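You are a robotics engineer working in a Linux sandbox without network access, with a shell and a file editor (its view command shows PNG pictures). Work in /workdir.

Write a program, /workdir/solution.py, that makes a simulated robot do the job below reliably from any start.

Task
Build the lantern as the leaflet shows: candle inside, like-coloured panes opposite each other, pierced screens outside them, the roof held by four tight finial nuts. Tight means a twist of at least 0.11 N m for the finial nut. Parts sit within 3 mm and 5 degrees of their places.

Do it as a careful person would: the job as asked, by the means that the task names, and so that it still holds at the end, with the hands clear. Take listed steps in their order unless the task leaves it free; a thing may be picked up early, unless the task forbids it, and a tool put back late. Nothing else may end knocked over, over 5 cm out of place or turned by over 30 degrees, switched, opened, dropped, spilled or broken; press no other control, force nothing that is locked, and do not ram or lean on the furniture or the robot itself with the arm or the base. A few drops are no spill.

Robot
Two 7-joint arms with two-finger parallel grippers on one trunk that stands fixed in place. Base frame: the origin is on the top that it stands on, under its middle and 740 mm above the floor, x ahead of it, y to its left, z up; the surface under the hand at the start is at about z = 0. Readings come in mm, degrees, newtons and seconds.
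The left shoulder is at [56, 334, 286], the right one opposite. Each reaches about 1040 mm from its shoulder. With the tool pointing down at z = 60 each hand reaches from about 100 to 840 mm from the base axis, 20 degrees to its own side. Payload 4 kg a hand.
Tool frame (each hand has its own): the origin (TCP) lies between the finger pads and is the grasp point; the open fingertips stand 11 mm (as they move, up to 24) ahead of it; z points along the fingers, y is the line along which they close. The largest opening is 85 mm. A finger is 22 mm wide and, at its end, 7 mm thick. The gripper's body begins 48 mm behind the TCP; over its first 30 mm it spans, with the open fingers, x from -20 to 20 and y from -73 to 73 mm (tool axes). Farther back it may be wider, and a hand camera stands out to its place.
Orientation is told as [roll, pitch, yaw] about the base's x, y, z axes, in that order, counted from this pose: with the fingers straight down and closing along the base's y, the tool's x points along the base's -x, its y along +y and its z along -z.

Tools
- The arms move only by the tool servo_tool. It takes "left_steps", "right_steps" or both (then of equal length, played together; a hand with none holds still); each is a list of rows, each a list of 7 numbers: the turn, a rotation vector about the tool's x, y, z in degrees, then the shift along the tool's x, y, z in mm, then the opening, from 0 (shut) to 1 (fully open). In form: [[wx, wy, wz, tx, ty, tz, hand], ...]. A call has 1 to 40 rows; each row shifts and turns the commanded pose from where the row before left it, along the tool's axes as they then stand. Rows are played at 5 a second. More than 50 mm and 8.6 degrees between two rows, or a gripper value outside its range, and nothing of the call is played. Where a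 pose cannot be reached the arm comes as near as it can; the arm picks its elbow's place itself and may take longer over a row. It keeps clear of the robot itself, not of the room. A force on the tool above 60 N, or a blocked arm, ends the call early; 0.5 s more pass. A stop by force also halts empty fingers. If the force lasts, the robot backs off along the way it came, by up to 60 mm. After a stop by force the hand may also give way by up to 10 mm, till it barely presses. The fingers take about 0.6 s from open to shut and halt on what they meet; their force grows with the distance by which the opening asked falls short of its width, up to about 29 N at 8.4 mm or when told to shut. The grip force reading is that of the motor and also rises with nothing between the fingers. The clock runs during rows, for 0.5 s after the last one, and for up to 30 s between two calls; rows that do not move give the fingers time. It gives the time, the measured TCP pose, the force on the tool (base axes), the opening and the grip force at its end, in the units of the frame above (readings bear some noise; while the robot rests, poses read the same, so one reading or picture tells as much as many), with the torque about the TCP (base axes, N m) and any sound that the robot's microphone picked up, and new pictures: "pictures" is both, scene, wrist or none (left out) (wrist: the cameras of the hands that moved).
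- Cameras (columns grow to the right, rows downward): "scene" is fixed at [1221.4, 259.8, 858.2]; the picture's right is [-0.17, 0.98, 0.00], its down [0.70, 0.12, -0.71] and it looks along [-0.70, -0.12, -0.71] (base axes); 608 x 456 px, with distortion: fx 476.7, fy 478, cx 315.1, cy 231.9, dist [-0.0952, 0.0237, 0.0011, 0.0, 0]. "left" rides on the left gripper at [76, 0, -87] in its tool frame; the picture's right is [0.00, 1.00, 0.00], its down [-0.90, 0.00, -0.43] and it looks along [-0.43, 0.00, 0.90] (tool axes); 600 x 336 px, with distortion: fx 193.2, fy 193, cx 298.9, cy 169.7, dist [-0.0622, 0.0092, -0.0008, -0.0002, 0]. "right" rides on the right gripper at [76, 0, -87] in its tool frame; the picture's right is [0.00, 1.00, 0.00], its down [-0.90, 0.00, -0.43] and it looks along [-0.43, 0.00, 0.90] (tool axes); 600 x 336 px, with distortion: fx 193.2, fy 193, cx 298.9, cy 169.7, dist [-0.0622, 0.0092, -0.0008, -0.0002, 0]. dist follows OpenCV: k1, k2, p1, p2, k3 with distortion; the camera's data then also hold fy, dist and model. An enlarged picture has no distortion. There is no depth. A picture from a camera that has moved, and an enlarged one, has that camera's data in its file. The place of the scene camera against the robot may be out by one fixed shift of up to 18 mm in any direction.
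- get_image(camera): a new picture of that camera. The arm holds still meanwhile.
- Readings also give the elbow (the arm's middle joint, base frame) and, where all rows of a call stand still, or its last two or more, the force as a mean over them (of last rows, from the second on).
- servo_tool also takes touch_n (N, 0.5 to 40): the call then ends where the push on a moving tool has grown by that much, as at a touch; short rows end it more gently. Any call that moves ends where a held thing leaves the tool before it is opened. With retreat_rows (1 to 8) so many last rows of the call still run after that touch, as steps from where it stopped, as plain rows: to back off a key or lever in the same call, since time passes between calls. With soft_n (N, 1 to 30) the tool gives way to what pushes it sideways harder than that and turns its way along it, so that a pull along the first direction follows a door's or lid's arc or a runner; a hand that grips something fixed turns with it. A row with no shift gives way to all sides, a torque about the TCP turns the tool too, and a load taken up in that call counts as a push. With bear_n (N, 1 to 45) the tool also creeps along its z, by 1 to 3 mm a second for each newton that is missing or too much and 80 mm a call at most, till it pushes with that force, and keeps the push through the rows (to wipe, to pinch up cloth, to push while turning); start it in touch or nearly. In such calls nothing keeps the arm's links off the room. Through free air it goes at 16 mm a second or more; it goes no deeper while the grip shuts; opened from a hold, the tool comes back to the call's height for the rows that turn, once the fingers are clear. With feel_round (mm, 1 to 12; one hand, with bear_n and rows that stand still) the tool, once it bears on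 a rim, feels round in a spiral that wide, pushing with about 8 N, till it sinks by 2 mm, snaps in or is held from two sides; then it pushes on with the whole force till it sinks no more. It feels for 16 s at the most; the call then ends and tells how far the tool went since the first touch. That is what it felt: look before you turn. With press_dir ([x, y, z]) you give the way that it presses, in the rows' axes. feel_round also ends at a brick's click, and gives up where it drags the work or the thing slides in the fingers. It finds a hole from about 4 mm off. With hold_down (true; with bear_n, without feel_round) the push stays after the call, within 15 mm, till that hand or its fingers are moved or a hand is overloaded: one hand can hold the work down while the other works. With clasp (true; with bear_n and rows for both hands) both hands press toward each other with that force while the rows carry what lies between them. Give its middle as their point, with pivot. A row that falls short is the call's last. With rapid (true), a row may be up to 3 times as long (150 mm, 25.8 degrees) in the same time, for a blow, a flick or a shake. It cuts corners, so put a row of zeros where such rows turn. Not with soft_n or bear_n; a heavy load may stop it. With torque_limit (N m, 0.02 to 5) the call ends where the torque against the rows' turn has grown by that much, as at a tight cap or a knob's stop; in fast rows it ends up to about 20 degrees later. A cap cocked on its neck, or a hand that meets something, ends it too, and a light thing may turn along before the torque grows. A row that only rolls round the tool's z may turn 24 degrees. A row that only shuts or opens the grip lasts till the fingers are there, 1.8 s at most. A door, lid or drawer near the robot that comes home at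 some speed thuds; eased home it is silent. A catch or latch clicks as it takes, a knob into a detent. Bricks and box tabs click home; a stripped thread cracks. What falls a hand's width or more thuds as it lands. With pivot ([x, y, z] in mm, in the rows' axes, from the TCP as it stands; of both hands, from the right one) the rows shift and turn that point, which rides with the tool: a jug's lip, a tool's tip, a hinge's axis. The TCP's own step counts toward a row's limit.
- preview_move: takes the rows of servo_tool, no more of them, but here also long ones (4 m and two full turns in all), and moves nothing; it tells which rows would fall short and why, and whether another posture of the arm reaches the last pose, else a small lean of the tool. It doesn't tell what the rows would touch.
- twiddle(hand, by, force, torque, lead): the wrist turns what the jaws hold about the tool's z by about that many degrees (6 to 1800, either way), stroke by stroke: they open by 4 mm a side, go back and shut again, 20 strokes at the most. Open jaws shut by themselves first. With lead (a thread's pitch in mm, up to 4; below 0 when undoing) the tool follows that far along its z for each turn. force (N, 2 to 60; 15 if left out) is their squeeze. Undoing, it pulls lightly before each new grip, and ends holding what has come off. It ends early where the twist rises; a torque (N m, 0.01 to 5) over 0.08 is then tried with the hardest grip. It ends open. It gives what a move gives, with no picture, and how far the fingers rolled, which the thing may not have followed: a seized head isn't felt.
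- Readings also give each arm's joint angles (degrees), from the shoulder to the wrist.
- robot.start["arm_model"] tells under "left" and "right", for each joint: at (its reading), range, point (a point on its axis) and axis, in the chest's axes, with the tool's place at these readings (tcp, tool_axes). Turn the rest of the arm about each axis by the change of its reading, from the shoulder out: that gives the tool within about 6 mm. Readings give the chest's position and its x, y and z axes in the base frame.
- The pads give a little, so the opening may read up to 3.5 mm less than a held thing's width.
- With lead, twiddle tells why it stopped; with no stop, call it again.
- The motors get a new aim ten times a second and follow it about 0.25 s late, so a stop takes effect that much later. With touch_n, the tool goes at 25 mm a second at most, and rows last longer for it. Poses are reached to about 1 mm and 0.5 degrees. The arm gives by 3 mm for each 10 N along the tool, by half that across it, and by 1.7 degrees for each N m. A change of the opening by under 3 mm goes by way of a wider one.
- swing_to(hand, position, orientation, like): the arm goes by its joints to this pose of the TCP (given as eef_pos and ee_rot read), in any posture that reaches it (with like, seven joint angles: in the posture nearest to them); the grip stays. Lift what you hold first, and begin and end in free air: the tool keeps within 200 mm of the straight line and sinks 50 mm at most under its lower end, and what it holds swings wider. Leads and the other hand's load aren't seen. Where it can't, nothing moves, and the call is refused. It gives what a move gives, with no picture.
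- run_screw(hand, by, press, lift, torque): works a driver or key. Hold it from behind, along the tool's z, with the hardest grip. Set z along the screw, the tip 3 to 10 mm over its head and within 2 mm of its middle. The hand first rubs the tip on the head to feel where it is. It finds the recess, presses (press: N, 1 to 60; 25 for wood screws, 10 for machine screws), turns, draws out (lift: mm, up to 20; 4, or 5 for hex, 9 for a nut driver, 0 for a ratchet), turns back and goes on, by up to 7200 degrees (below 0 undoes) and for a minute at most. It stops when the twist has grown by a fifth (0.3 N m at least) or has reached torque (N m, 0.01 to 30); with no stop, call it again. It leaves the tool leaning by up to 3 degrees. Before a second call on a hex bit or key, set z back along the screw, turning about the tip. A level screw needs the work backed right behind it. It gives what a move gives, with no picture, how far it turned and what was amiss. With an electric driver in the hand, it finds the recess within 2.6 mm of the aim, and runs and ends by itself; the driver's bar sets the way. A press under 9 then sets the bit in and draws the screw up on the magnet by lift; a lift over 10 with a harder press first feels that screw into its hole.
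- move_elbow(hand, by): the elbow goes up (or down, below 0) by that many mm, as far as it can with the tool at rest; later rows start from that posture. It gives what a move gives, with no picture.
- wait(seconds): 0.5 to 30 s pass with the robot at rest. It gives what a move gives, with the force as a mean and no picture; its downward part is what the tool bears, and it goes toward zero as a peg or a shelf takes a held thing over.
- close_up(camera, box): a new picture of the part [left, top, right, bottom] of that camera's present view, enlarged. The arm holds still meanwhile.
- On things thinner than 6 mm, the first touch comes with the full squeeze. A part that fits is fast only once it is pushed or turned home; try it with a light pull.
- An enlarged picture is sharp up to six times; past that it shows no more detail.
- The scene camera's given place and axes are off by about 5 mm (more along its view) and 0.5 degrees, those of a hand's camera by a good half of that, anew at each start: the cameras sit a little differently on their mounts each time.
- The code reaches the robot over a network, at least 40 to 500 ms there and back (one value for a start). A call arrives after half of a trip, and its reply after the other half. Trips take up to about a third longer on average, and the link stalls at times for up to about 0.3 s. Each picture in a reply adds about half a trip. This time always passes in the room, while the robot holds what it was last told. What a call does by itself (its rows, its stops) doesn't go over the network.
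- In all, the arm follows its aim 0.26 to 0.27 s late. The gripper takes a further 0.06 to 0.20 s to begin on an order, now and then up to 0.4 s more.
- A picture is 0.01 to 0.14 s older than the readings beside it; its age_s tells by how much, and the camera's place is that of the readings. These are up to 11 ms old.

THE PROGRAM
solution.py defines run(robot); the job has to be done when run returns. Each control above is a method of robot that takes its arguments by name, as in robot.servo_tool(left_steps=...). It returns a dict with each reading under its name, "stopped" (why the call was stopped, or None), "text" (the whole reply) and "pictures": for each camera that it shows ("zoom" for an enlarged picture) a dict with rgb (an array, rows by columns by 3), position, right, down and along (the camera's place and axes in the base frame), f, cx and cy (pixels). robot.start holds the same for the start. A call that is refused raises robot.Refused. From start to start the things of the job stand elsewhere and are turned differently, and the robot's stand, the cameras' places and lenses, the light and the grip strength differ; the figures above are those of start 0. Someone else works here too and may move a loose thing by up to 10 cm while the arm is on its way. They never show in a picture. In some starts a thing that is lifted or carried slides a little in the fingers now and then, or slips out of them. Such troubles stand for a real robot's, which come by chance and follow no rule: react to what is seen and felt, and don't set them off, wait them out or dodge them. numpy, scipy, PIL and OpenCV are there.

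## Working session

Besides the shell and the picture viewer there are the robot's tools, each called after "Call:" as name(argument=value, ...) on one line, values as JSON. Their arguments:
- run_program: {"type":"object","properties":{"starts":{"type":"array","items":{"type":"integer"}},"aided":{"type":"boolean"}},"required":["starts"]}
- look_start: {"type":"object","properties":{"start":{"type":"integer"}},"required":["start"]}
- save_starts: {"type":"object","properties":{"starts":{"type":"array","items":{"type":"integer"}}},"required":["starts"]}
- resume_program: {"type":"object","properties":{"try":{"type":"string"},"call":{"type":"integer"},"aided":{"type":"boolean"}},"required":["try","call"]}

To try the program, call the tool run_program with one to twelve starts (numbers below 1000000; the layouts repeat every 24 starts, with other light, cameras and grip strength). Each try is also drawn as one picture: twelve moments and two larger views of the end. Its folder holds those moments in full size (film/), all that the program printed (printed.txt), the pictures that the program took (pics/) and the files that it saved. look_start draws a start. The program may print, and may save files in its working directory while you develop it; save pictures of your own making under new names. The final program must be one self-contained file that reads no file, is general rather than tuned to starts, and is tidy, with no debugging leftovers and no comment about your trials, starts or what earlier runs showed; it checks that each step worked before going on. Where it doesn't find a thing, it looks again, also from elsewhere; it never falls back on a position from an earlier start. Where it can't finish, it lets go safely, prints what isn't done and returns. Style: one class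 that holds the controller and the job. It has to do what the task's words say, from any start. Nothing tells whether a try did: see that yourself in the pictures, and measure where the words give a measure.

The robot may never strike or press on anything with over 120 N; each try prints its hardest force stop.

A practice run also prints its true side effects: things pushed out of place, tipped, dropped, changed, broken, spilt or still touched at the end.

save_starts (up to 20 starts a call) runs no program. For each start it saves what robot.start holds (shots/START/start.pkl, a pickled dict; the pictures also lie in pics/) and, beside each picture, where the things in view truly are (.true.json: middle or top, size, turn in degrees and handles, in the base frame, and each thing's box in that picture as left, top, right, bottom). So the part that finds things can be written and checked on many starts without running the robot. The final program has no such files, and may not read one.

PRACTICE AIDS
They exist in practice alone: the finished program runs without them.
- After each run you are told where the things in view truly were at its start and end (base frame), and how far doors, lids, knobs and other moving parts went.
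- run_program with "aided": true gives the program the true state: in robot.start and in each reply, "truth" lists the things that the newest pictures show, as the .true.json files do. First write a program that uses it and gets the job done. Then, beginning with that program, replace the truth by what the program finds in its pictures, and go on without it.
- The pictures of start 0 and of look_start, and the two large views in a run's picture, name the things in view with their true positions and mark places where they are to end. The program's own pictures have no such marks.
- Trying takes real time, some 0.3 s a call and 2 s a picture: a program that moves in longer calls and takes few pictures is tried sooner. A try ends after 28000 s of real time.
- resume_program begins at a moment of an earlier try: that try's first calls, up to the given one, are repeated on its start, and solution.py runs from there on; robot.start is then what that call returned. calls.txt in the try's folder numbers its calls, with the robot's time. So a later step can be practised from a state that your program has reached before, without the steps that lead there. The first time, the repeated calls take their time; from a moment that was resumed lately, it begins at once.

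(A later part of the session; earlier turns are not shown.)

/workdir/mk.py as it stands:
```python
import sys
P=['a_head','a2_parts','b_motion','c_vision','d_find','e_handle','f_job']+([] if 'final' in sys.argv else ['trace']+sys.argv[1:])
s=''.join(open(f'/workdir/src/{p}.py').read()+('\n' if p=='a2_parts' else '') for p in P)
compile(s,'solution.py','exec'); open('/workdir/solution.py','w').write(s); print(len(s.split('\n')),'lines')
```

Call:
run_program(starts=[25,35,29,37,43,24,27,30,32,42], aided=true)

```text
start 25: the program ran to its end; ended at 950 s after 431 calls; force stops 0; side effects: none; picture: runs/024_start25/film.png
truly, at the start (base frame, mm): lantern frame middle [374.0, 62.0, 80.0], turned 142.0 degrees; pierced screen middle [269.0, -240.0, 70.0], turned -45.0 degrees; pierced screen middle [306.0, -203.0, 70.0], turned -45.0 degrees; pierced screen middle [343.0, -166.0, 70.0], turned -45.0 degrees; pierced screen middle [380.0, -129.0, 70.0], turned -45.0 degrees; orange pane middle [178.0, -147.0, 70.0], turned -45.0 degrees; purple pane middle [215.0, -110.0, 70.0], turned -45.0 degrees; orange pane middle [252.0, -74.0, 70.0], turned -45.0 degrees; purple pane middle [289.0, -37.0, 70.0], turned -45.0 degrees; pillar candle middle [724.0, 387.0, 43.0], turned 26.0 degrees; lantern roof middle [584.0, 252.0, 48.0], turned -139.0 degrees; finial nut middle [621.0, 148.0, 23.0], turned -164.0 degrees; finial nut middle [777.0, 107.0, 10.0], turned 125.0 degrees; finial nut middle [720.0, 251.0, 23.0], turned 136.0 degrees; finial nut middle [831.0, 285.0, 15.0], turned -144.0 degrees; lantern leaflet middle [487.0, 484.0, 133.0], turned 36.0 degrees
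truly, at the end (base frame, mm): lantern frame middle [374.0, 62.0, 80.0], turned 142.0 degrees; pierced screen middle [269.0, -240.0, 70.0], turned -45.0 degrees; pierced screen middle [306.0, -203.0, 70.0], turned -45.0 degrees; pierced screen middle [343.0, -166.0, 70.0], turned -45.0 degrees; pierced screen middle [380.0, -129.0, 70.0], turned -45.0 degrees; orange pane middle [178.0, -147.0, 70.0], turned -45.0 degrees; purple pane middle [215.0, -110.0, 70.0], turned -45.0 degrees; orange pane middle [252.0, -74.0, 70.0], turned -45.0 degrees; purple pane middle [289.0, -37.0, 70.0], turned -45.0 degrees; pillar candle middle [374.0, 62.0, 61.0], turned 39.0 degrees; lantern roof middle [375.0, 61.0, 186.0], turned -128.0 degrees; finial nut middle [621.0, 147.0, 23.0], turned 148.0 degrees; finial nut middle [768.0, 113.0, 15.0], turned -46.0 degrees; finial nut middle [720.0, 250.0, 23.0], turned -180.0 degrees; finial nut middle [832.0, 284.0, 15.0], turned 77.0 degrees; lantern roof board middle [651.0, 237.0, 4.0], turned 41.0 degrees
STOOD 0 # 169
STOOD 1 # 245
STOOD 2 # 321
STOOD 3 # 416
The lantern is built. 431 calls

start 35: the program ran to its end; ended at 811 s after 392 calls; force stops 0; side effects: none; picture: runs/024_start35/film.png
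truly, at the start (base frame, mm): lantern frame middle [477.0, 0.0, 80.0], turned -57.0 degrees; pierced screen middle [271.0, -237.0, 70.0], turned -38.0 degrees; pierced screen middle [303.0, -196.0, 70.0], turned -38.0 degrees; pierced screen middle [336.0, -155.0, 70.0], turned -38.0 degrees; pierced screen middle [368.0, -115.0, 70.0], turned -38.0 degrees; orange pane middle [170.0, -156.0, 70.0], turned -38.0 degrees; purple pane middle [202.0, -115.0, 70.0], turned -38.0 degrees; orange pane middle [234.0, -74.0, 70.0], turned -38.0 degrees; purple pane middle [267.0, -33.0, 70.0], turned -38.0 degrees; pillar candle middle [682.0, 301.0, 51.0], turned -159.0 degrees; lantern roof middle [565.0, 209.0, 48.0], turned 168.0 degrees; finial nut middle [619.0, -21.0, 15.0], turned -18.0 degrees; finial nut middle [734.0, 68.0, 10.0], turned 158.0 degrees; finial nut middle [835.0, 185.0, 15.0], turned -86.0 degrees; finial nut middle [756.0, 251.0, 23.0], turned 142.0 degrees; lantern roof board middle [640.0, 223.0, 4.0], turned 45.0 degrees
truly, at the end (base frame, mm): lantern frame middle [477.0, 0.0, 80.0], turned -57.0 degrees; pierced screen middle [271.0, -237.0, 70.0], turned -38.0 degrees; pierced screen middle [303.0, -196.0, 70.0], turned -38.0 degrees; pierced screen middle [336.0, -155.0, 70.0], turned -38.0 degrees; pierced screen middle [368.0, -115.0, 70.0], turned -38.0 degrees; orange pane middle [170.0, -156.0, 70.0], turned -38.0 degrees; purple pane middle [202.0, -115.0, 70.0], turned -38.0 degrees; orange pane middle [234.0, -74.0, 70.0], turned -38.0 degrees; purple pane middle [267.0, -33.0, 70.0], turned -38.0 degrees; pillar candle middle [478.0, 0.0, 61.0], turned -146.0 degrees; lantern roof middle [477.0, 1.0, 186.0], turned 123.0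 degrees; finial nut middle [619.0, -21.0, 15.0], turned 154.0 degrees; finial nut middle [733.0, 81.0, 15.0], turned -179.0 degrees; finial nut middle [835.0, 185.0, 15.0], turned -101.0 degrees; finial nut middle [756.0, 251.0, 23.0], turned -23.0 degrees; lantern roof board middle [640.0, 223.0, 4.0], turned 45.0 degrees
STOOD 0 # 149
STOOD 1 # 225
STOOD 2 # 301
STOOD 3 # 377
The lantern is built. 392 calls

start 29: the program ran to its end; ended at 1125 s after 452 calls; force stops 0; side effects: none; picture: runs/024_start29/film.png
truly, at the start (base frame, mm): lantern frame middle [422.0, 49.0, 80.0], turned -104.0 degrees; pierced screen middle [187.0, -180.0, 70.0], turned -43.0 degrees; pierced screen middle [223.0, -142.0, 70.0], turned -43.0 degrees; pierced screen middle [259.0, -104.0, 70.0], turned -43.0 degrees; pierced screen middle [294.0, -67.0, 70.0], turned -43.0 degrees; orange pane middle [94.0, -90.0, 70.0], turned -43.0 degrees; purple pane middle [129.0, -52.0, 70.0], turned -43.0 degrees; orange pane middle [165.0, -15.0, 70.0], turned -43.0 degrees; purple pane middle [200.0, 23.0, 70.0], turned -43.0 degrees; pillar candle middle [563.0, 416.0, 51.0], turned -158.0 degrees; lantern roof middle [502.0, 304.0, 48.0], turned -135.0 degrees; finial nut middle [549.0, 115.0, 11.0], turned 137.0 degrees; finial nut middle [622.0, 178.0, 23.0], turned 38.0 degrees; finial nut middle [682.0, 162.0, 15.0], turned 119.0 degrees; finial nut middle [716.0, 376.0, 15.0], turned -36.0 degrees; lantern roof board middle [569.0, 294.0, 4.0], turned 45.0 degrees
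truly, at the end (base frame, mm): lantern frame middle [422.0, 49.0, 80.0], turned -104.0 degrees; pierced screen middle [187.0, -180.0, 70.0], turned -43.0 degrees; pierced screen middle [223.0, -142.0, 70.0], turned -43.0 degrees; pierced screen middle [259.0, -104.0, 70.0], turned -43.0 degrees; pierced screen middle [294.0, -67.0, 70.0], turned -43.0 degrees; orange pane middle [94.0, -90.0, 70.0], turned -43.0 degrees; purple pane middle [129.0, -52.0, 70.0], turned -43.0 degrees; orange pane middle [165.0, -15.0, 70.0], turned -43.0 degrees; purple pane middle [200.0, 23.0, 70.0], turned -43.0 degrees; pillar candle middle [423.0, 50.0, 61.0], turned 158.0 degrees; lantern roof middle [422.0, 49.0, 186.0], turned -104.0 degrees; finial nut middle [555.0, 120.0, 18.0], turned -68.0 degrees; finial nut middle [621.0, 178.0, 23.0], turned 20.0 degrees; finial nut middle [683.0, 161.0, 15.0], turned 66.0 degrees; finial nut middle [717.0, 376.0, 15.0], turned -70.0 degrees; lantern roof board middle [569.0, 294.0, 4.0], turned 45.0 degrees
TROUBLE 177 the left arm was stopped on its way
STOOD 0 # 209
STOOD 1 # 285
STOOD 2 # 361
STOOD 3 # 437
The lantern is built. 452 calls

start 37: the program ran to its end; ended at 1328 s after 625 calls; force stops 0; side effects: none; picture: runs/024_start37/film.png
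truly, at the start (base frame, mm): lantern frame middle [385.0, 108.0, 80.0], turned 129.0 degrees; pierced screen middle [273.0, -235.0, 70.0], turned -42.0 degrees; pierced screen middle [308.0, -197.0, 70.0], turned -42.0 degrees; pierced screen middle [343.0, -159.0, 70.0], turned -42.0 degrees; pierced screen middle [378.0, -120.0, 70.0], turned -42.0 degrees; orange pane middle [178.0, -147.0, 70.0], turned -42.0 degrees; purple pane middle [213.0, -109.0, 70.0], turned -42.0 degrees; orange pane middle [248.0, -70.0, 70.0], turned -42.0 degrees; purple pane middle [283.0, -32.0, 70.0], turned -42.0 degrees; pillar candle middle [696.0, 410.0, 43.0], turned 176.0 degrees; lantern roof middle [586.0, 260.0, 48.0], turned -137.0 degrees; finial nut middle [553.0, 1.0, 15.0], turned 168.0 degrees; finial nut middle [643.0, 31.0, 15.0], turned -65.0 degrees; finial nut middle [759.0, 123.0, 11.0], turned 39.0 degrees; finial nut middle [722.0, 307.0, 23.0], turned 153.0 degrees; lantern sheet board middle [278.0, -133.0, 15.0], turned 48.0 degrees
truly, at the end (base frame, mm): lantern frame middle [385.0, 108.0, 80.0], turned 129.0 degrees; pierced screen middle [273.0, -235.0, 70.0], turned -42.0 degrees; pierced screen middle [308.0, -197.0, 70.0], turned -42.0 degrees; pierced screen middle [343.0, -159.0, 70.0], turned -42.0 degrees; pierced screen middle [378.0, -120.0, 70.0], turned -42.0 degrees; orange pane middle [178.0, -147.0, 70.0], turned -42.0 degrees; purple pane middle [213.0, -109.0, 70.0], turned -42.0 degrees; orange pane middle [248.0, -70.0, 70.0], turned -42.0 degrees; purple pane middle [283.0, -32.0, 70.0], turned -42.0 degrees; pillar candle middle [384.0, 109.0, 61.0], turned 174.0 degrees; lantern roof middle [385.0, 108.0, 186.0], turned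 -141.0 degrees; finial nut middle [553.0, 1.0, 15.0], turned 34.0 degrees; finial nut middle [643.0, 31.0, 15.0], turned -18.0 degrees; finial nut middle [749.0, 131.0, 15.0], turned -106.0 degrees; finial nut middle [722.0, 306.0, 23.0], turned 87.0 degrees; lantern roof board middle [652.0, 247.0, 4.0], turned 42.0 degrees
STOOD 0 # 131
TROUBLE 159 the nut slipped out of the fingers
TROUBLE 278 the nut has been moved
STOOD 1 # 315
TROUBLE 362 the nut slipped out of the fingers
STOOD 2 # 418
TROUBLE 446 the nut slipped out of the fingers
TROUBLE 532 the nut slipped out of the fingers
STOOD 3 # 538
TROUBLE 547 the nut slipped out of the fingers
STOOD 3 # 610
The lantern is built. 625 calls

start 43: the program ran to its end; ended at 1000 s after 412 calls; force stops 0; side effects: none; picture: runs/024_start43/film.png
truly, at the start (base frame, mm): lantern frame middle [466.0, 14.0, 80.0], turned 98.0 degrees; pierced screen middle [231.0, -216.0, 70.0], turned -41.0 degrees; pierced screen middle [265.0, -177.0, 70.0], turned -41.0 degrees; pierced screen middle [299.0, -137.0, 70.0], turned -41.0 degrees; pierced screen middle [333.0, -98.0, 70.0], turned -41.0 degrees; orange pane middle [133.0, -130.0, 70.0], turned -41.0 degrees; purple pane middle [167.0, -91.0, 70.0], turned -41.0 degrees; orange pane middle [201.0, -52.0, 70.0], turned -41.0 degrees; purple pane middle [235.0, -12.0, 70.0], turned -41.0 degrees; pillar candle middle [723.0, 283.0, 51.0], turned 168.0 degrees; lantern roof middle [547.0, 239.0, 48.0], turned -8.0 degrees; finial nut middle [597.0, 97.0, 23.0], turned 106.0 degrees; finial nut middle [652.0, 143.0, 23.0], turned -39.0 degrees; finial nut middle [786.0, 164.0, 11.0], turned -165.0 degrees; finial nut middle [731.0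, 390.0, 15.0], turned -161.0 degrees; lantern roof board middle [621.0, 239.0, 4.0], turned 45.0 degrees
truly, at the end (base frame, mm): lantern frame middle [466.0, 14.0, 80.0], turned 98.0 degrees; pierced screen middle [231.0, -216.0, 70.0], turned -41.0 degrees; pierced screen middle [265.0, -177.0, 70.0], turned -41.0 degrees; pierced screen middle [299.0, -137.0, 70.0], turned -41.0 degrees; pierced screen middle [333.0, -98.0, 70.0], turned -41.0 degrees; orange pane middle [133.0, -130.0, 70.0], turned -41.0 degrees; purple pane middle [167.0, -91.0, 70.0], turned -41.0 degrees; orange pane middle [201.0, -52.0, 70.0], turned -41.0 degrees; purple pane middle [235.0, -12.0, 70.0], turned -41.0 degrees; pillar candle middle [467.0, 15.0, 61.0], turned 146.0 degrees; lantern roof middle [465.0, 13.0, 186.0], turned -82.0 degrees; finial nut middle [598.0, 97.0, 23.0], turned -134.0 degrees; finial nut middle [652.0, 142.0, 23.0], turned -15.0 degrees; finial nut middle [780.0, 177.0, 15.0], turned 112.0 degrees; finial nut middle [733.0, 389.0, 15.0], turned 33.0 degrees; lantern roof board middle [620.0, 240.0, 4.0], turned 45.0 degrees
STOOD 0 # 130
STOOD 1 # 244
STOOD 2 # 321
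STOOD 3 # 397
The lantern is built. 412 calls

start 24: the program ran to its end; ended at 323 s after 160 calls; force stops 0; side effects: none; picture: runs/024_start24/film.png
truly, at the start (base frame, mm): lantern frame middle [372.0, 148.0, 80.0], turned -17.0 degrees; pierced screen middle [281.0, -242.0, 70.0], turned -42.0 degrees; pierced screen middle [316.0, -203.0, 70.0], turned -42.0 degrees; pierced screen middle [351.0, -164.0, 70.0], turned -42.0 degrees; pierced screen middle [386.0, -126.0, 70.0], turned -42.0 degrees; orange pane middle [185.0, -154.0, 70.0], turned -42.0 degrees; purple pane middle [220.0, -115.0, 70.0], turned -42.0 degrees; orange pane middle [255.0, -77.0, 70.0], turned -42.0 degrees; purple pane middle [290.0, -38.0, 70.0], turned -42.0 degrees; pillar candle middle [726.0, 308.0, 51.0], turned -8.0 degrees; lantern roof middle [572.0, 276.0, 48.0], turned -139.0 degrees; finial nut middle [558.0, 141.0, 15.0], turned 70.0 degrees; finial nut middle [603.0, 2.0, 15.0], turned -34.0 degrees; finial nut middle [755.0, 163.0, 23.0], turned 25.0 degrees; finial nut middle [785.0, 102.0, 15.0], turned 142.0 degrees; lantern sheet board middle [286.0, -139.0, 15.0], turned 48.0 degrees
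truly, at the end (base frame, mm): lantern frame middle [372.0, 148.0, 80.0], turned -17.0 degrees; pierced screen middle [281.0, -242.0, 70.0], turned -42.0 degrees; pierced screen middle [316.0, -203.0, 70.0], turned -42.0 degrees; pierced screen middle [351.0, -164.0, 70.0], turned -42.0 degrees; pierced screen middle [386.0, -126.0, 70.0], turned -42.0 degrees; orange pane middle [185.0, -154.0, 70.0], turned -42.0 degrees; purple pane middle [220.0, -115.0, 70.0], turned -42.0 degrees; orange pane middle [255.0, -77.0, 70.0], turned -42.0 degrees; purple pane middle [290.0, -38.0, 70.0], turned -42.0 degrees; pillar candle middle [371.0, 147.0, 61.0], turned -55.0 degrees; lantern roof middle [372.0, 148.0, 186.0], turned -107.0 degrees; finial nut middle [558.0, 141.0, 15.0], turned 70.0 degrees; finial nut middle [603.0, 2.0, 15.0], turned -34.0 degrees; finial nut middle [755.0, 163.0, 23.0], turned 25.0 degrees; finial nut middle [785.0, 102.0, 15.0], turned 142.0 degrees; lantern leaflet middle [498.0, 502.0, 133.0], turned 52.0 degrees
TROUBLE 118 the fingers missed the nut
TROUBLE 131 the fingers missed the nut
TROUBLE 144 the fingers missed the nut
TROUBLE 157 the fingers missed the nut
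Not done: cycle 0, cycle 1, cycle 2, cycle 3 160 calls

start 27: the program ran to its end; ended at 988 s after 466 calls; force stops 0; side effects: none; picture: runs/024_start27/film.png
truly, at the start (base frame, mm): lantern frame middle [503.0, -29.0, 80.0], turned -153.0 degrees; pierced screen middle [266.0, -231.0, 70.0], turned -45.0 degrees; pierced screen middle [303.0, -194.0, 70.0], turned -45.0 degrees; pierced screen middle [340.0, -158.0, 70.0], turned -45.0 degrees; pierced screen middle [376.0, -121.0, 70.0], turned -45.0 degrees; orange pane middle [175.0, -138.0, 70.0], turned -45.0 degrees; purple pane middle [212.0, -101.0, 70.0], turned -45.0 degrees; orange pane middle [249.0, -65.0, 70.0], turned -45.0 degrees; purple pane middle [285.0, -28.0, 70.0], turned -45.0 degrees; pillar candle middle [746.0, 437.0, 22.0], turned -59.0 degrees; lantern roof middle [587.0, 257.0, 48.0], turned -143.0 degrees; finial nut middle [470.0, 160.0, 15.0], turned -19.0 degrees; finial nut middle [658.0, 118.0, 23.0], turned 50.0 degrees; finial nut middle [763.0, 170.0, 23.0], turned 95.0 degrees; finial nut middle [711.0, 268.0, 23.0], turned 108.0 degrees; lantern leaflet middle [514.0, 493.0, 133.0], turned 44.0 degrees
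truly, at the end (base frame, mm): lantern frame middle [503.0, -29.0, 80.0], turned -153.0 degrees; pierced screen middle [266.0, -231.0, 70.0], turned -45.0 degrees; pierced screen middle [303.0, -194.0, 70.0], turned -45.0 degrees; pierced screen middle [340.0, -158.0, 70.0], turned -45.0 degrees; pierced screen middle [376.0, -121.0, 70.0], turned -45.0 degrees; orange pane middle [175.0, -138.0, 70.0], turned -45.0 degrees; purple pane middle [212.0, -101.0, 70.0], turned -45.0 degrees; orange pane middle [249.0, -65.0, 70.0], turned -45.0 degrees; purple pane middle [285.0, -28.0, 70.0], turned -45.0 degrees; pillar candle middle [503.0, -29.0, 61.0], turned -17.0 degrees; lantern roof middle [504.0, -30.0, 186.0], turned -153.0 degrees; finial nut middle [469.0, 160.0, 15.0], turned -38.0 degrees; finial nut middle [659.0, 117.0, 23.0], turned -12.0 degrees; finial nut middle [764.0, 170.0, 23.0], turned 50.0 degrees; finial nut middle [712.0, 268.0, 23.0], turned -113.0 degrees; lantern roof board middle [652.0, 237.0, 4.0], turned 37.0 degrees
TROUBLE 166 the nut slipped out of the fingers
STOOD 0 # 191
TROUBLE 217 the nut slipped out of the fingers
STOOD 1 # 299
STOOD 2 # 375
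STOOD 3 # 451
The lantern is built. 466 calls

start 30: the program ran to its end; ended at 920 s after 430 calls; force stops 0; side effects: none; picture: runs/024_start30/film.png
truly, at the start (base frame, mm): lantern frame middle [373.0, 111.0, 80.0], turned -161.0 degrees; pierced screen middle [254.0, -237.0, 70.0], turned -50.0 degrees; pierced screen middle [294.0, -204.0, 70.0], turned -50.0 degrees; pierced screen middle [334.0, -171.0, 70.0], turned -50.0 degrees; pierced screen middle [375.0, -138.0, 70.0], turned -50.0 degrees; orange pane middle [172.0, -136.0, 70.0], turned -50.0 degrees; purple pane middle [212.0, -103.0, 70.0], turned -50.0 degrees; orange pane middle [252.0, -70.0, 70.0], turned -50.0 degrees; purple pane middle [293.0, -37.0, 70.0], turned -50.0 degrees; pillar candle middle [760.0, 387.0, 22.0], turned 130.0 degrees; lantern roof middle [618.0, 260.0, 48.0], turned 42.0 degrees; finial nut middle [605.0, 0.0, 15.0], turned 13.0 degrees; finial nut middle [681.0, 149.0, 23.0], turned -136.0 degrees; finial nut middle [769.0, 135.0, 15.0], turned 133.0 degrees; finial nut middle [847.0, 166.0, 15.0], turned 94.0 degrees; lantern leaflet middle [471.0, 487.0, 133.0], turned 57.0 degrees
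truly, at the end (base frame, mm): lantern frame middle [373.0, 111.0, 80.0], turned -161.0 degrees; pierced screen middle [254.0, -237.0, 70.0], turned -50.0 degrees; pierced screen middle [294.0, -204.0, 70.0], turned -50.0 degrees; pierced screen middle [334.0, -171.0, 70.0], turned -50.0 degrees; pierced screen middle [375.0, -138.0, 70.0], turned -50.0 degrees; orange pane middle [172.0, -136.0, 70.0], turned -50.0 degrees; purple pane middle [212.0, -103.0, 70.0], turned -50.0 degrees; orange pane middle [252.0, -70.0, 70.0], turned -50.0 degrees; purple pane middle [293.0, -37.0, 70.0], turned -50.0 degrees; pillar candle middle [373.0, 111.0, 61.0], turned -152.0 degrees; lantern roof middle [373.0, 111.0, 186.0], turned 19.0 degrees; finial nut middle [605.0, 0.0, 15.0], turned 13.0 degrees; finial nut middle [693.0, 143.0, 23.0], turned -3.0 degrees; finial nut middle [739.0, 143.0, 23.0], turned 178.0 degrees; finial nut middle [847.0, 166.0, 15.0], turned 94.0 degrees; lantern leaflet middle [486.0, 434.0, 133.0], turned 56.0 degrees
STOOD 0 # 196
TROUBLE 203 the nut slipped out of the fingers
STOOD 0 # 285
TROUBLE 287 the nut has been moved
STOOD 0 # 362
TROUBLE 388 the nut slipped out of the fingers
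TROUBLE 400 the fingers missed the nut
TROUBLE 412 the fingers missed the nut
TROUBLE 428 the nut slipped out of the fingers
Not done: cycle 1, cycle 2, cycle 3 430 calls

start 32: the program ran to its end; ended at 1045 s after 459 calls; force stops 0; side effects: none; picture: runs/024_start32/film.png
truly, at the start (base frame, mm): lantern frame middle [453.0, 92.0, 80.0], turned -133.0 degrees; pierced screen middle [230.0, -208.0, 70.0], turned -42.0 degrees; pierced screen middle [265.0, -169.0, 70.0], turned -42.0 degrees; pierced screen middle [300.0, -131.0, 70.0], turned -42.0 degrees; pierced screen middle [334.0, -92.0, 70.0], turned -42.0 degrees; orange pane middle [134.0, -120.0, 70.0], turned -42.0 degrees; purple pane middle [169.0, -81.0, 70.0], turned -42.0 degrees; orange pane middle [204.0, -43.0, 70.0], turned -42.0 degrees; purple pane middle [239.0, -4.0, 70.0], turned -42.0 degrees; pillar candle middle [720.0, 445.0, 22.0], turned 135.0 degrees; lantern roof middle [543.0, 302.0, 48.0], turned -134.0 degrees; finial nut middle [534.0, -25.0, 15.0], turned 72.0 degrees; finial nut middle [700.0, 122.0, 15.0], turned 17.0 degrees; finial nut middle [676.0, 249.0, 23.0], turned -148.0 degrees; finial nut middle [756.0, 167.0, 15.0], turned -146.0 degrees; lantern leaflet middle [436.0, 523.0, 133.0], turned 51.0 degrees
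truly, at the end (base frame, mm): lantern frame middle [453.0, 92.0, 80.0], turned -133.0 degrees; pierced screen middle [230.0, -208.0, 70.0], turned -42.0 degrees; pierced screen middle [265.0, -169.0, 70.0], turned -42.0 degrees; pierced screen middle [300.0, -131.0, 70.0], turned -42.0 degrees; pierced screen middle [334.0, -92.0, 70.0], turned -42.0 degrees; orange pane middle [134.0, -120.0, 70.0], turned -42.0 degrees; purple pane middle [169.0, -81.0, 70.0], turned -42.0 degrees; orange pane middle [204.0, -43.0, 70.0], turned -42.0 degrees; purple pane middle [239.0, -4.0, 70.0], turned -42.0 degrees; pillar candle middle [454.0, 93.0, 61.0], turned 129.0 degrees; lantern roof middle [453.0, 92.0, 186.0], turned -133.0 degrees; finial nut middle [534.0, -25.0, 15.0], turned 72.0 degrees; finial nut middle [767.0, 185.0, 11.0], turned 60.0 degrees; finial nut middle [675.0, 250.0, 23.0], turned 96.0 degrees; finial nut middle [756.0, 166.0, 15.0], turned -147.0 degrees; lantern leaflet middle [436.0, 523.0, 133.0], turned 51.0 degrees
TROUBLE 128 the fingers missed the nut
TROUBLE 174 the nut slipped out of the fingers
STOOD 0 # 211
TROUBLE 222 the nut slipped out of the fingers
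STOOD 0 # 297
STOOD 1 # 373
TROUBLE 382 the nut slipped out of the fingers
TROUBLE 426 the nut slipped out of the fingers
TROUBLE 444 the nut can't be taken where it is
TROUBLE 457 the fingers missed the nut
Not done: cycle 1, cycle 2, cycle 3 459 calls

start 42: the program ran to its end; ended at 987 s after 431 calls; force stops 0; side effects: none; picture: runs/024_start42/film.png
truly, at the start (base frame, mm): lantern frame middle [450.0, 45.0, 80.0], turned -102.0 degrees; pierced screen middle [266.0, -234.0, 70.0], turned -44.0 degrees; pierced screen middle [303.0, -196.0, 70.0], turned -44.0 degrees; pierced screen middle [339.0, -159.0, 70.0], turned -44.0 degrees; pierced screen middle [375.0, -122.0, 70.0], turned -44.0 degrees; orange pane middle [174.0, -142.0, 70.0], turned -44.0 degrees; purple pane middle [210.0, -105.0, 70.0], turned -44.0 degrees; orange pane middle [247.0, -68.0, 70.0], turned -44.0 degrees; purple pane middle [283.0, -30.0, 70.0], turned -44.0 degrees; pillar candle middle [677.0, 351.0, 51.0], turned -88.0 degrees; lantern roof middle [572.0, 243.0, 48.0], turned -132.0 degrees; finial nut middle [572.0, -21.0, 15.0], turned 158.0 degrees; finial nut middle [740.0, 76.0, 15.0], turned -71.0 degrees; finial nut middle [723.0, 200.0, 23.0], turned -132.0 degrees; finial nut middle [695.0, 274.0, 23.0], turned 12.0 degrees; lantern sheet board middle [275.0, -132.0, 15.0], turned 46.0 degrees
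truly, at the end (base frame, mm): lantern frame middle [450.0, 45.0, 80.0], turned -102.0 degrees; pierced screen middle [266.0, -234.0, 70.0], turned -44.0 degrees; pierced screen middle [303.0, -196.0, 70.0], turned -44.0 degrees; pierced screen middle [339.0, -159.0, 70.0], turned -44.0 degrees; pierced screen middle [375.0, -122.0, 70.0], turned -44.0 degrees; orange pane middle [174.0, -142.0, 70.0], turned -44.0 degrees; purple pane middle [210.0, -105.0, 70.0], turned -44.0 degrees; orange pane middle [247.0, -68.0, 70.0], turned -44.0 degrees; purple pane middle [283.0, -30.0, 70.0], turned -44.0 degrees; pillar candle middle [450.0, 44.0, 61.0], turned -129.0 degrees; lantern roof middle [451.0, 45.0, 186.0], turned -102.0 degrees; finial nut middle [573.0, -21.0, 15.0], turned -146.0 degrees; finial nut middle [740.0, 76.0, 15.0], turned 137.0 degrees; finial nut middle [723.0, 200.0, 23.0], turned -146.0 degrees; finial nut middle [696.0, 274.0, 23.0], turned -168.0 degrees; lantern roof board middle [640.0, 235.0, 4.0], turned 48.0 degrees
STOOD 0 # 168
STOOD 1 # 245
STOOD 2 # 340
STOOD 3 # 416
The lantern is built. 431 calls
```

```bash
cd /workdir && ls && ls src runs | head -80 && wc -l src/* && cat mk.py
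```

```text
__pycache__
base.py
chk.py
collect.py
ex.py
geo1.pkl
geo1.py
lg.py
mk.py
mont.py
mot.py
nutlog.py
pics
runs
shots
show.py
solution.py
src
src_v1
src_v2
src_v3
start0
sub.py
tab.py
runs:
002_start1
004_start0
005_start0
006_start0
007_start0
008_start0
009_start16
010_start0
011_start0
012_start0
013_start15
014_start1
014_start2
014_start5
014_start6
015_start6
016_start6
017_start11
017_start12
017_start13
017_start19
017_start22
017_start5
018_start0
019_start1
019_start10
019_start11
019_start13
019_start14
019_start17
019_start2
019_start3
019_start4
019_start5
019_start7
019_start8
020_start12
020_start14
020_start4
020_start8
021_start12
021_start14
021_start8
022_start14
022_start18
022_start2
022_start20
022_start21
022_start23
022_start3
022_start4
022_start5
022_start6
022_start7
022_start9
023_start24
023_start25
023_start27
023_start28
023_start31
023_start32
023_start33
023_start34
023_start35
023_start38
023_start45
023_start47
024_start24
024_start25
024_start27
024_start29
024_start30
024_start32
024_start35
024_start37
024_start42
024_start43

src:
      0 src/__pycache__
    130 src/a2_parts.py
     95 src/a_head.py
    191 src/b_motion.py
    173 src/c_vision.py
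     18 src/col.py
     27 src/col2.py
    155 src/d_find.py
     10 src/data.py
      7 src/dev.py
    153 src/e_handle.py
    241 src/f_job.py
     75 src/trace.py
      4 src/x_nut.py
     33 src/x_stand.py
   1312 totalwc: src/__pycache__: Is a directory
```

```bash
cd /workdir && cat src/a_head* src/a2_parts* src/b_motion*
```

```text
"""Builds the pierced lantern: candle, panes, screens, roof and four finial nuts.

Lengths are in mm and angles in degrees. A pose is a 4 x 4 matrix in the base
frame; the origin of a part is the middle of its foot, with z along its height.
"""
from functools import partial
from itertools import islice, product
from types import SimpleNamespace

import cv2
import numpy as np
from numpy.linalg import inv, norm
from scipy.ndimage import binary_dilation, binary_opening, label
from scipy.optimize import least_squares
from scipy.spatial import cKDTree
from scipy.spatial.transform import Rotation


def pose(place=(0, 0, 0), turn=(0, 0, 0)):
    """The pose at a place, turned by a rotation vector."""
    result = np.eye(4)
    result[:3, :3] = cv2.Rodrigues(np.radians(np.array(turn, float)))[0]
    result[:3, 3] = place
    return result


def shift(x=0, y=0, z=0):
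    return pose((x, y, z))


def spin(angle):
    return pose(turn=(0, 0, angle))


def pitch(angle):
    return pose(turn=(0, angle, 0))


def swing(centre, turn):
    """The motion that turns things about a point."""
    return pose(centre, turn) @ pose(-np.array(centre, float))


def place_of(where):
    return where[:3, 3].copy()


def turn_of(where):
    return Rotation.from_matrix(where[:3, :3]).as_rotvec(degrees=True)


def between(start, goal, pace):
    """Poses that lead straight to a goal, by no more than so many mm and 8 degrees a step."""
    step, turn = place_of(inv(start) @ goal), turn_of(inv(start) @ goal)
    count = int(max(norm(step) / pace, norm(turn) / 8.1)) + 1
    return [start @ pose(step * part, turn * part) for part in np.arange(1, count + 1) / count]


def carry(where, points):
    return np.asarray(points, float) @ where[:3, :3].T + where[:3, 3]


def unit(vector):
    return vector / np.maximum(norm(vector, axis=-1, keepdims=True), 1e-9)


def bearing(vector):
    return np.degrees(np.arctan2(vector[1], vector[0]))


def heading(angle):
    return np.array([np.cos(np.radians(angle)), np.sin(np.radians(angle)), 0])


def wrap(angle, period=360):
    return (angle + period / 2) % period - period / 2


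def tilt_of(where):
    """The angle between a pose's z axis and the vertical."""
    return np.degrees(np.arccos(np.clip(where[2, 2], -1, 1)))


# The robot.
UP = np.array([0.0, 0.0, 1.0])
HANG = pitch(180)
SIDE = {"left": 1, "right": -1}
UPPER_ARM, FOREARM, WRIST, REACH = 420.8, 314.3, 309.5, 715
FULL_OPENING, FINGERTIP, APPROACH, SLIDE = 85, 23.5, 60, 25
MOUNT = shift(76, 0, -87) @ pitch(-25.5) @ spin(90)


def finger_reach(opening):
    """How far the fingertips stand ahead of the TCP."""
    return FINGERTIP - 12.5 * (opening / FULL_OPENING) ** 2


def lattice(*axes):
    return np.stack(np.meshgrid(*axes, indexing="ij"), -1).reshape(-1, len(axes)).astype(float)


def span(reach, step):
    """Even steps from -reach to reach."""
    return np.linspace(-reach, reach, 2 * round(reach / step) + 1)


def oblong(x, y, z):
    return np.array([(x, y, z), (-x, y, z), (-x, -y, z), (x, -y, z)], float)


def circle(radius, z, count=24):
    return np.array([radius * heading(360 * i / count) + z * UP for i in range(count)])


def dashes(corners, step):
    """Cuts a closed polygon into short pieces, each given by its two ends."""
    ring = np.concatenate([corners, corners[:1]])
    run = np.r_[0, np.cumsum(norm(np.diff(ring, axis=0), axis=1))]
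    marks = np.arange(step / 2, run[-1], step)[:, None] + (-0.2, 0.2)
    return np.stack([np.interp(marks, run, column) for column in ring.T], -1)


def block(x, y, low, high):
    """Points that fill an upright box."""
    return lattice(span(x, 6), span(y, min(y, 6)), span((high - low) / 2, min(6, high - low) / 2) + (low + high) / 2)


def turned(*rings):
    """Points on a round body, from rings that are each given by a radius and a height."""
    return np.concatenate([circle(*ring) for ring in rings])


def part(size, bulk, signs, edges=(), bodies=(), colour=None, tilts=(), period=10, level=8):
    """A kind of part. bulk fills it. signs tell it in a survey: lists of a colour, points at one
    height and a weight. The cameras fit the edges of its upward faces and the outlines of convex
    bodies. It can rest at these tilts, looks the same after a turn by its period, and is sought at its level."""
    return SimpleNamespace(size=np.array(size, float), bulk=np.concatenate(bulk), signs=signs,
                           edges=np.concatenate([np.zeros((0, 2, 3)), *edges]), bodies=bodies,
                           colour=colour, tilts=tilts, period=period, level=level)


def sheet(colour, thickness, end):
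    """A pane or a screen. Its corners are cut off; end is the edge of the cut that shows best."""
    signs = [(colour, lattice(span(38, 19), (0,), (height,)), 0.5) for height in (50, 120)]
    signs += [(colour, lattice(span(30, 30), (-20, 20), (120,)), -0.5),
              (colour, lattice((-54, 54), (0,), (120,)), -0.5)]
    sides = lattice(span(40, 4), (-thickness / 2, thickness / 2), (124,))[:, None] + lattice((-0.2, 0.2), (0,), (0,))
    ends = lattice((-end, end), span(0.5, 0.2), (166 - end,))[:, None] + lattice((0,), (-0.2, 0.2), (0,))
    return part((90, thickness, 124), [block(45, thickness / 2, 0, 124)], [signs], [sides, ends], period=180)


# The parts.
FLOOR, POST_TOP, THREAD_TOP, STUD_TOP, PLATE, BOARD = 18, 146, 154.5, 160, 3, 8
POSTS = oblong(54, 54, 0)
TORQUE = 0.2  # N m: well over what counts as tight, and under what makes the fingers slip.
SQUARE = [("brass", dashes(oblong(reach, reach, 15), 30)[:, 0], weight) for reach, weight in ((60, 1), (80, -1))]
PARTS = {
    "frame": part(
        (140, 140, STUD_TOP), [block(70, 70, 0, FLOOR), *[block(8, 8, 0, 156) + post for post in POSTS]],
        [SQUARE + [("brass", POSTS + 138 * UP, 1)]],
        [dashes(oblong(70, 70, FLOOR), 14), dashes(circle(28.2, 27), 10), dashes(circle(25, 27), 10),
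         *[dashes(oblong(8.1, 8.1, POST_TOP) + post, 2.7) for post in POSTS]], period=90, level=0),
    "roof": part(
        (138, 138, 80), [block(69, 69, 0, PLATE), block(32, 32, 0, 40), block(11, 11, 40, 78)],
        [SQUARE + [("brass", POSTS + 138 * UP, -0.3)]],
        [dashes(oblong(69, 69, PLATE), 6), *[dashes(circle(3.7, PLATE) + post, 2) for post in POSTS]], period=90),
    "candle": part(
        (44, 44, 86), [block(20, 20, 0, 65), block(3, 3, 65, 86)],
        [[("white", circle(12, 70, 6), 1), ("white", circle(45, 70, 12), -1)],
         [("white", circle(14, 34, 6), 1), ("white", circle(55, 34, 12), -1)]],
        bodies=[turned((21.5, 0), (22.2, 1.5), (22.2, 64.5), (21.7, 65.5)),
                turned((1.3, 62.5), (3.2, 66), (3.7, 70), (2.6, 78), (0.3, 86))], tilts=(0, 90)),
    "nut": part(
        (22, 22, 30), [block(10, 10, 0, 28)],
        [[("brass", circle(4, 17, 4), 1), ("brass", circle(25, 17, 12), -1)]],
        bodies=[turned((8.5, 0), (11, 5.7), (11, 18), (0.7, 30))], colour="yellow", tilts=(0, 88, 126)),
    "orange pane": sheet("orange", 3, 45),
    "purple pane": sheet("purple", 3, 45),
    "screen": sheet("brass", 2, 42),
}
PARTS["lantern"] = part(
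    (140, 140, 226), [block(70, 70, 0, 149), PARTS["roof"].bulk + POST_TOP * UP,
                      *[block(10, 10, 149, 178) + post for post in POSTS]],
    [[(colour, points + 134 * UP, weight) for colour, points, weight in SQUARE]],
    [dashes(oblong(69, 69, POST_TOP + PLATE)[::-1], 4)], colour="brass", period=90, level=0)
PARTS["stud"] = part((6, 6, 11), [block(2, 2, 0, 11)], [], colour="steel",
                     bodies=[turned((2, 0), (2.7, 6), (2.7, 10.5), (1.9, 12.4), (0.2, 13.2))])
ROWS = (-78, -26, 26, 78)
SLOTS = lattice((65, -65), ROWS, (0,))
PARTS["rack"] = part(
    (220, 160, 124), [block(120, 100, 0, 22)],
    [[("glass", lattice((30, 65, 100), ROWS, (100,)), 1),
      ("glass", lattice((30, 65, 100), span(104, 52), (100,)), -0.5),
      ("glass", lattice((10, 120), ROWS, (100,)), -0.3),
      ("brass", lattice((-30, -65, -100), ROWS, (100,)), 0.5)]],
    [PARTS["orange pane" if slot[0] > 0 else "screen"].edges + slot for slot in SLOTS], period=360)
KIT = {"rack": 1, "frame": 1, "roof": 1, "candle": 1, "nut": 4}
SHEETS = {"orange pane": "orange", "purple pane": "purple", "screen": "brass"}

# For each part: its width between the pads, and the opening with which the fingers go round it.
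GRIPS = {"orange pane": (3, 26), "purple pane": (3, 26), "screen": (2, 26),
         "roof": (26, 50), "candle": (44, 70), "nut": (21.5, 35)}

# For each part in a hand: the height and the radius of what shows, and the ways in which it can slide.
IN_HAND = {"roof": (0, 80, [0, 1, 2, 5]), "candle": (40, 55, [0, 2, 4]), "nut": (15, 28, [2])}
MOUNT_FREEDOMS = [6, 7, 8, 9, 10, 11]

# Where a camera looks at a part from: the wrist's twist, the way out and aside, and the height.
NEAR = [(0, -40, -110, 385), (0, -40, 110, 385)]
STATIONS = {"frame": [(-100, 60, 0, 300), *NEAR, (0, 95, 0, 295), (100, 25, 0, 335)],
            "rack": [(0, 0, -70, 420), (0, 50, 0, 420), (0, 0, 70, 420)],
            "lantern": [(0, 0, -60, 420), (0, 0, 60, 420)],
            **{kind: [(0, 0, 0, 295)] for kind in SHEETS}}

# The cells of the table that a survey covers.
CELL = 4
TABLE = lattice(np.arange(40, 1000, CELL), np.arange(-400, 680, CELL), (0,)).reshape(240, 270, 3)
FAN = [(356, 12), (548, 12), (716, 12), (716, -14), (716, -40), (548, -40), (548, -14), (356, -14), (356, -40)]

# Balls (x, y, z, radius) that fill a hand, in its tool's axes.
HAND = np.array([(0, side * y, z, 16) for side in (-1, 1) for y, z in ((45, -42), (58, -56), (55, -72), (25, -62))]
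                + [(82, 0, -92, 24), (-40, 0, -88, 22), (50, -22, -145, 36), (50, 22, -145, 36), (0, 0, -95, 38)]
                + [(0, 0, -z, 48) for z in range(140, 360, 40)], float)
FINGER = [(x, 3.5, z, 5) for x in (-6, 6) for z in (17, 6, -6)] + [(0, 10, -18, 11), (0, 17, -30, 13)]

class LanternBuilder:
    def __init__(self, robot):
        self.robot = robot
        self.reading = dict(robot.start)
        self.aim = {hand: self.tool(hand) for hand in SIDE}
        self.trust = {hand: 1 for hand in SIDE}
        self.opening = {hand: FULL_OPENING for hand in SIDE}
        self.mount = {hand: MOUNT for hand in SIDE}
        self.lens = {hand: robot.start["pictures"][hand] for hand in SIDE}
        self.shoulder = {
            hand: np.add(robot.start["chest position"],
                         robot.start["arm_model"][hand]["point"][0] * (1 - UP))
            for hand in SIDE}
        self.ceiling = 330
        self.load = {hand: None for hand in SIDE}
        self.calibrated = set()
        self.things, self.leaflet, self.clearing, self.frame = [], np.zeros((0, 3)), None, None

    # ---- Moving the arms ----

    def tool(self, hand):
        """The measured pose of a tool."""
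        turn = Rotation.from_euler("xyz", self.reading[hand + "_ee_rot"], degrees=True)
        return pose(self.reading[hand + "_eef_pos"], turn.as_rotvec(degrees=True)) @ HANG

    def width(self, hand):
        return self.reading[hand + "_opening"]

    def push(self, hand):
        """The upward force on a tool."""
        return self.reading[hand + "_force"][2]

    def note(self, hand, reply, weight=None):
        """Takes in a reply. Rows count from the commanded pose, which no reading
        tells: it is tracked by a weighted mean of the readings, begun anew after
        a call that moves the tool by itself."""
        self.reading.update(reply)
        error = inv(self.aim[hand]) @ self.tool(hand)
        if weight is None or "out of reach" in reply["text"] or norm(place_of(error)) > 12:
            self.trust[hand], weight = 0, 0.3
        if weight:
            self.trust[hand] = 0.85 * self.trust[hand] + weight
            gain = weight / self.trust[hand]
            self.aim[hand] = self.aim[hand] @ pose(place_of(error) * gain, turn_of(error) * gain)
        return reply

    def play(self, hand, path, rest=1, **options):
        """Moves a tool through poses; tells whether it got to the end unstopped."""
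        path = list(path)
        path += [path[-1] if path else self.aim[hand]] * rest
        for first in range(0, len(path), 40):
            poses = [self.aim[hand], *path[first:first + 40]]
            steps = [inv(a) @ b for a, b in zip(poses, poses[1:])]
            rows = [[*turn_of(step).tolist(), *place_of(step).tolist(),
                     float(self.opening[hand] / FULL_OPENING)] for step in steps]
            reply = self.robot.servo_tool(**{hand + "_steps": rows}, **options)
            self.reading.update(reply)
            pace = max(norm(row[3:6]) for row in rows)
            self.aim[hand] = poses[-1]
            if reply["stopped"]:
                line = unit(place_of(poses[-1]) - place_of(poses[0]))
                short = (place_of(self.tool(hand)) - place_of(poses[-1])) @ line
                self.aim[hand] = pose(line * short) @ poses[-1]
                self.note(hand, reply, 0 if "touch_n" in options else None)
            else:
                weight = 0 if pace < 0.1 else 1 if "touch_n" in options else 1 / (1 + (pace / 15) ** 2)
                self.note(hand, reply, None if "bear_n" in options else weight)
            self.check_load(hand)
            if reply["stopped"]:
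                return False
        return True

    def check_load(self, hand):
        thing = self.load[hand]
        if thing and self.width(hand) < 0.45 * GRIPS[thing.kind][0]:
            self.load[hand] = None
            raise RuntimeError(f"the {thing.kind} slipped out of the fingers")

    def move(self, hand, goal, pace=30, **options):
        """Moves a tool straight to a pose, by so many mm a row."""
        return self.play(hand, between(self.aim[hand], goal, pace), **options)

    def rise(self, hand, by, **options):
        return self.move(hand, shift(z=by) @ self.aim[hand], **options)

    def grip(self, hand, opening):
        """Opens or shuts the fingers, and gives the width that they come to."""
        self.opening[hand] = opening
        self.play(hand, [], rest=3)
        return self.width(hand)

    def limbs(self, hand, where):
        """The elbow and the wrist at a tool pose, in the usual elbow-up posture."""
        shoulder = self.shoulder[hand]
        wrist = carry(where, (0, 0, -WRIST))
        span, line = norm(wrist - shoulder), unit(wrist - shoulder)
        along = min(UPPER_ARM, (UPPER_ARM ** 2 - FOREARM ** 2 + span ** 2) / (2 * span))
        out = SIDE[hand] * unit(np.cross(UP, line))
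        up = unit(unit(UP - line[2] * line) + 0.35 * out)
        return shoulder + along * line + np.sqrt(UPPER_ARM ** 2 - along ** 2) * up, wrist

    def twist(self, hand, where):
        """The turn of the last joint at a tool pose."""
        elbow, wrist = self.limbs(hand, where)
        return bearing((wrist - elbow) @ where[:3, :3])

    def slack(self, hand, where):
        """How much reach is left at a tool pose, in the arm's length and in the wrist's bend."""
        elbow, wrist = self.limbs(hand, where)
        return min(REACH - norm(wrist - self.shoulder[hand]), 25 + 70 * unit(wrist - elbow) @ where[:3, 2])

    def within_reach(self, hand, where, pivot):
        """Leans a tool pose outwards about a point, as far as its reach calls for."""
        axis = unit(np.cross(pivot - self.shoulder[hand], UP))
        for _ in range(120):
            if self.slack(hand, where) >= 0:
                break
            where = swing(pivot, axis / 2) @ where
        return where

    def travel(self, hand, goal):
        """Goes up till the hand and its load clear everything, then across and down to a pose."""
        start, thing, hang = self.aim[hand], self.load[hand], FINGERTIP
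        if norm(place_of(goal - start)[:2]) < 15 and norm(turn_of(inv(start) @ goal)) < 8:
            hang = -np.inf
        elif thing:
            bulk = carry(inv(thing.hold), PARTS[thing.kind].bulk)
            hang = SLIDE + max(-(bulk @ where[2, :3]).min() for where in (start, goal))
        begin, end = place_of(start), place_of(goal)
        joint = -SIDE[hand] * self.reading[hand + "_joint angles"][6]
        first = joint + wrap(self.twist(hand, start) - joint)
        last = self.twist(hand, goal)
        over = [np.r_[place[:2], max(place[2], self.ceiling + hang)] for place in (begin, end)]
        stations = [(*begin, 0), (*over[0], 0), (*over[1], 1), (*end, 1)]
        path = [start]
        for a, b in zip(stations, stations[1:]):
            previous = path[-1]
            for *place, part in np.linspace(a, b, 121)[1:]:
                axis = unit((1 - part) * start[:3, 2] + part * goal[:3, 2])
                bend = np.degrees(np.arccos(np.clip(axis @ start[:3, 2], -1, 1)))
                where = pose(place, unit(np.cross(start[:3, 2], axis)) * bend) @ pose(-begin) @ start
                where = self.within_reach(hand, where, np.array(place))
                where = where @ spin(self.twist(hand, where) - first - part * (last - first))
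                step = inv(path[-1]) @ where
                if norm(place_of(step)) > 45 or np.trace(step) < 2 + 2 * np.cos(np.radians(8)):
                    path += between(path[-1], previous, 46)
                previous = where
            if norm(previous - path[-1]) > 0.01:
                path += between(path[-1], previous, 46)
        if not self.play(hand, path[1:], rest=2):
            raise RuntimeError(f"the {hand} arm was stopped on its way")
        if norm(place_of(inv(goal) @ self.tool(hand))) > 12:
            raise RuntimeError(f"the {hand} arm could not get to {end.round()}")

    def park(self, hand):
        """Takes an arm up, out of the other one's way, and into its usual posture."""
        place = self.shoulder[hand] + ((380, 70, 90) if hand == "left" else (280, -40, 90))
        self.travel(hand, pose(place) @ spin(180) @ HANG)
        usual = [0, 0, 0, 95, 0, 85, 0]
        if np.abs(np.subtract(self.reading[hand + "_joint angles"], usual)).max() > 50:
            self.note(hand, self.robot.swing_to(
                hand=hand, position=place.tolist(), orientation=[0, 0, 180], like=usual))

    # ---- Taking pictures ----

    def snap(self, hand, centre, size):
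        """An enlarged picture of a ball of that radius, as a hand's camera sees it now."""
        lens, tool = self.lens[hand], self.tool(hand)
        ball = np.add(centre, size * unit(np.array(list(product((-1, 0, 1), repeat=3)), float)))
        seen = carry(inv(tool @ self.mount[hand]), ball)
        flat = np.clip(seen[:, :2] / np.maximum(seen[:, 2:], 1), -1.7, 1.7)
        square = (flat ** 2).sum(1, keepdims=True)
        flat *= 1 + square * (lens["dist"][0] + square * lens["dist"][1])
        pixels = flat * lens["f"] + (lens["cx"], lens["cy"])
        limit = np.array(lens["rgb"].shape[1::-1])
        half = np.minimum(np.ptp(pixels, axis=0) / 2, limit / 2)
        half = limit * max(*(half / limit), 1 / 12)
        middle = np.clip((pixels.min(0) + pixels.max(0)) / 2, half, limit - half)
        box = np.r_[middle - half, middle + half].round().astype(int).tolist()
        picture = self.robot.close_up(camera=hand, box=box)["pictures"]["zoom"]
        return SimpleNamespace(hand=hand, tool=tool, width=self.width(hand), rgb=np.asarray(picture["rgb"]),
                               load=self.load[hand] and SimpleNamespace(**vars(self.load[hand])),
                               focus=picture["f"], middle=np.array([picture["cx"], picture["cy"]]))

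    def view_from(self, hand, eye, twist=0):
        """Takes a hand's camera to a place, to look down from there."""
        out = (eye - self.shoulder[hand]) * (1 - UP)
        eye = eye + unit(out) * max(0.6 * eye[2] - norm(out), 0)
        where = pose(eye) @ spin(bearing(out) + 180 + twist) @ HANG @ pose(-place_of(MOUNT))
        self.opening[hand] = FULL_OPENING
        self.travel(hand, self.within_reach(hand, where, eye))
```

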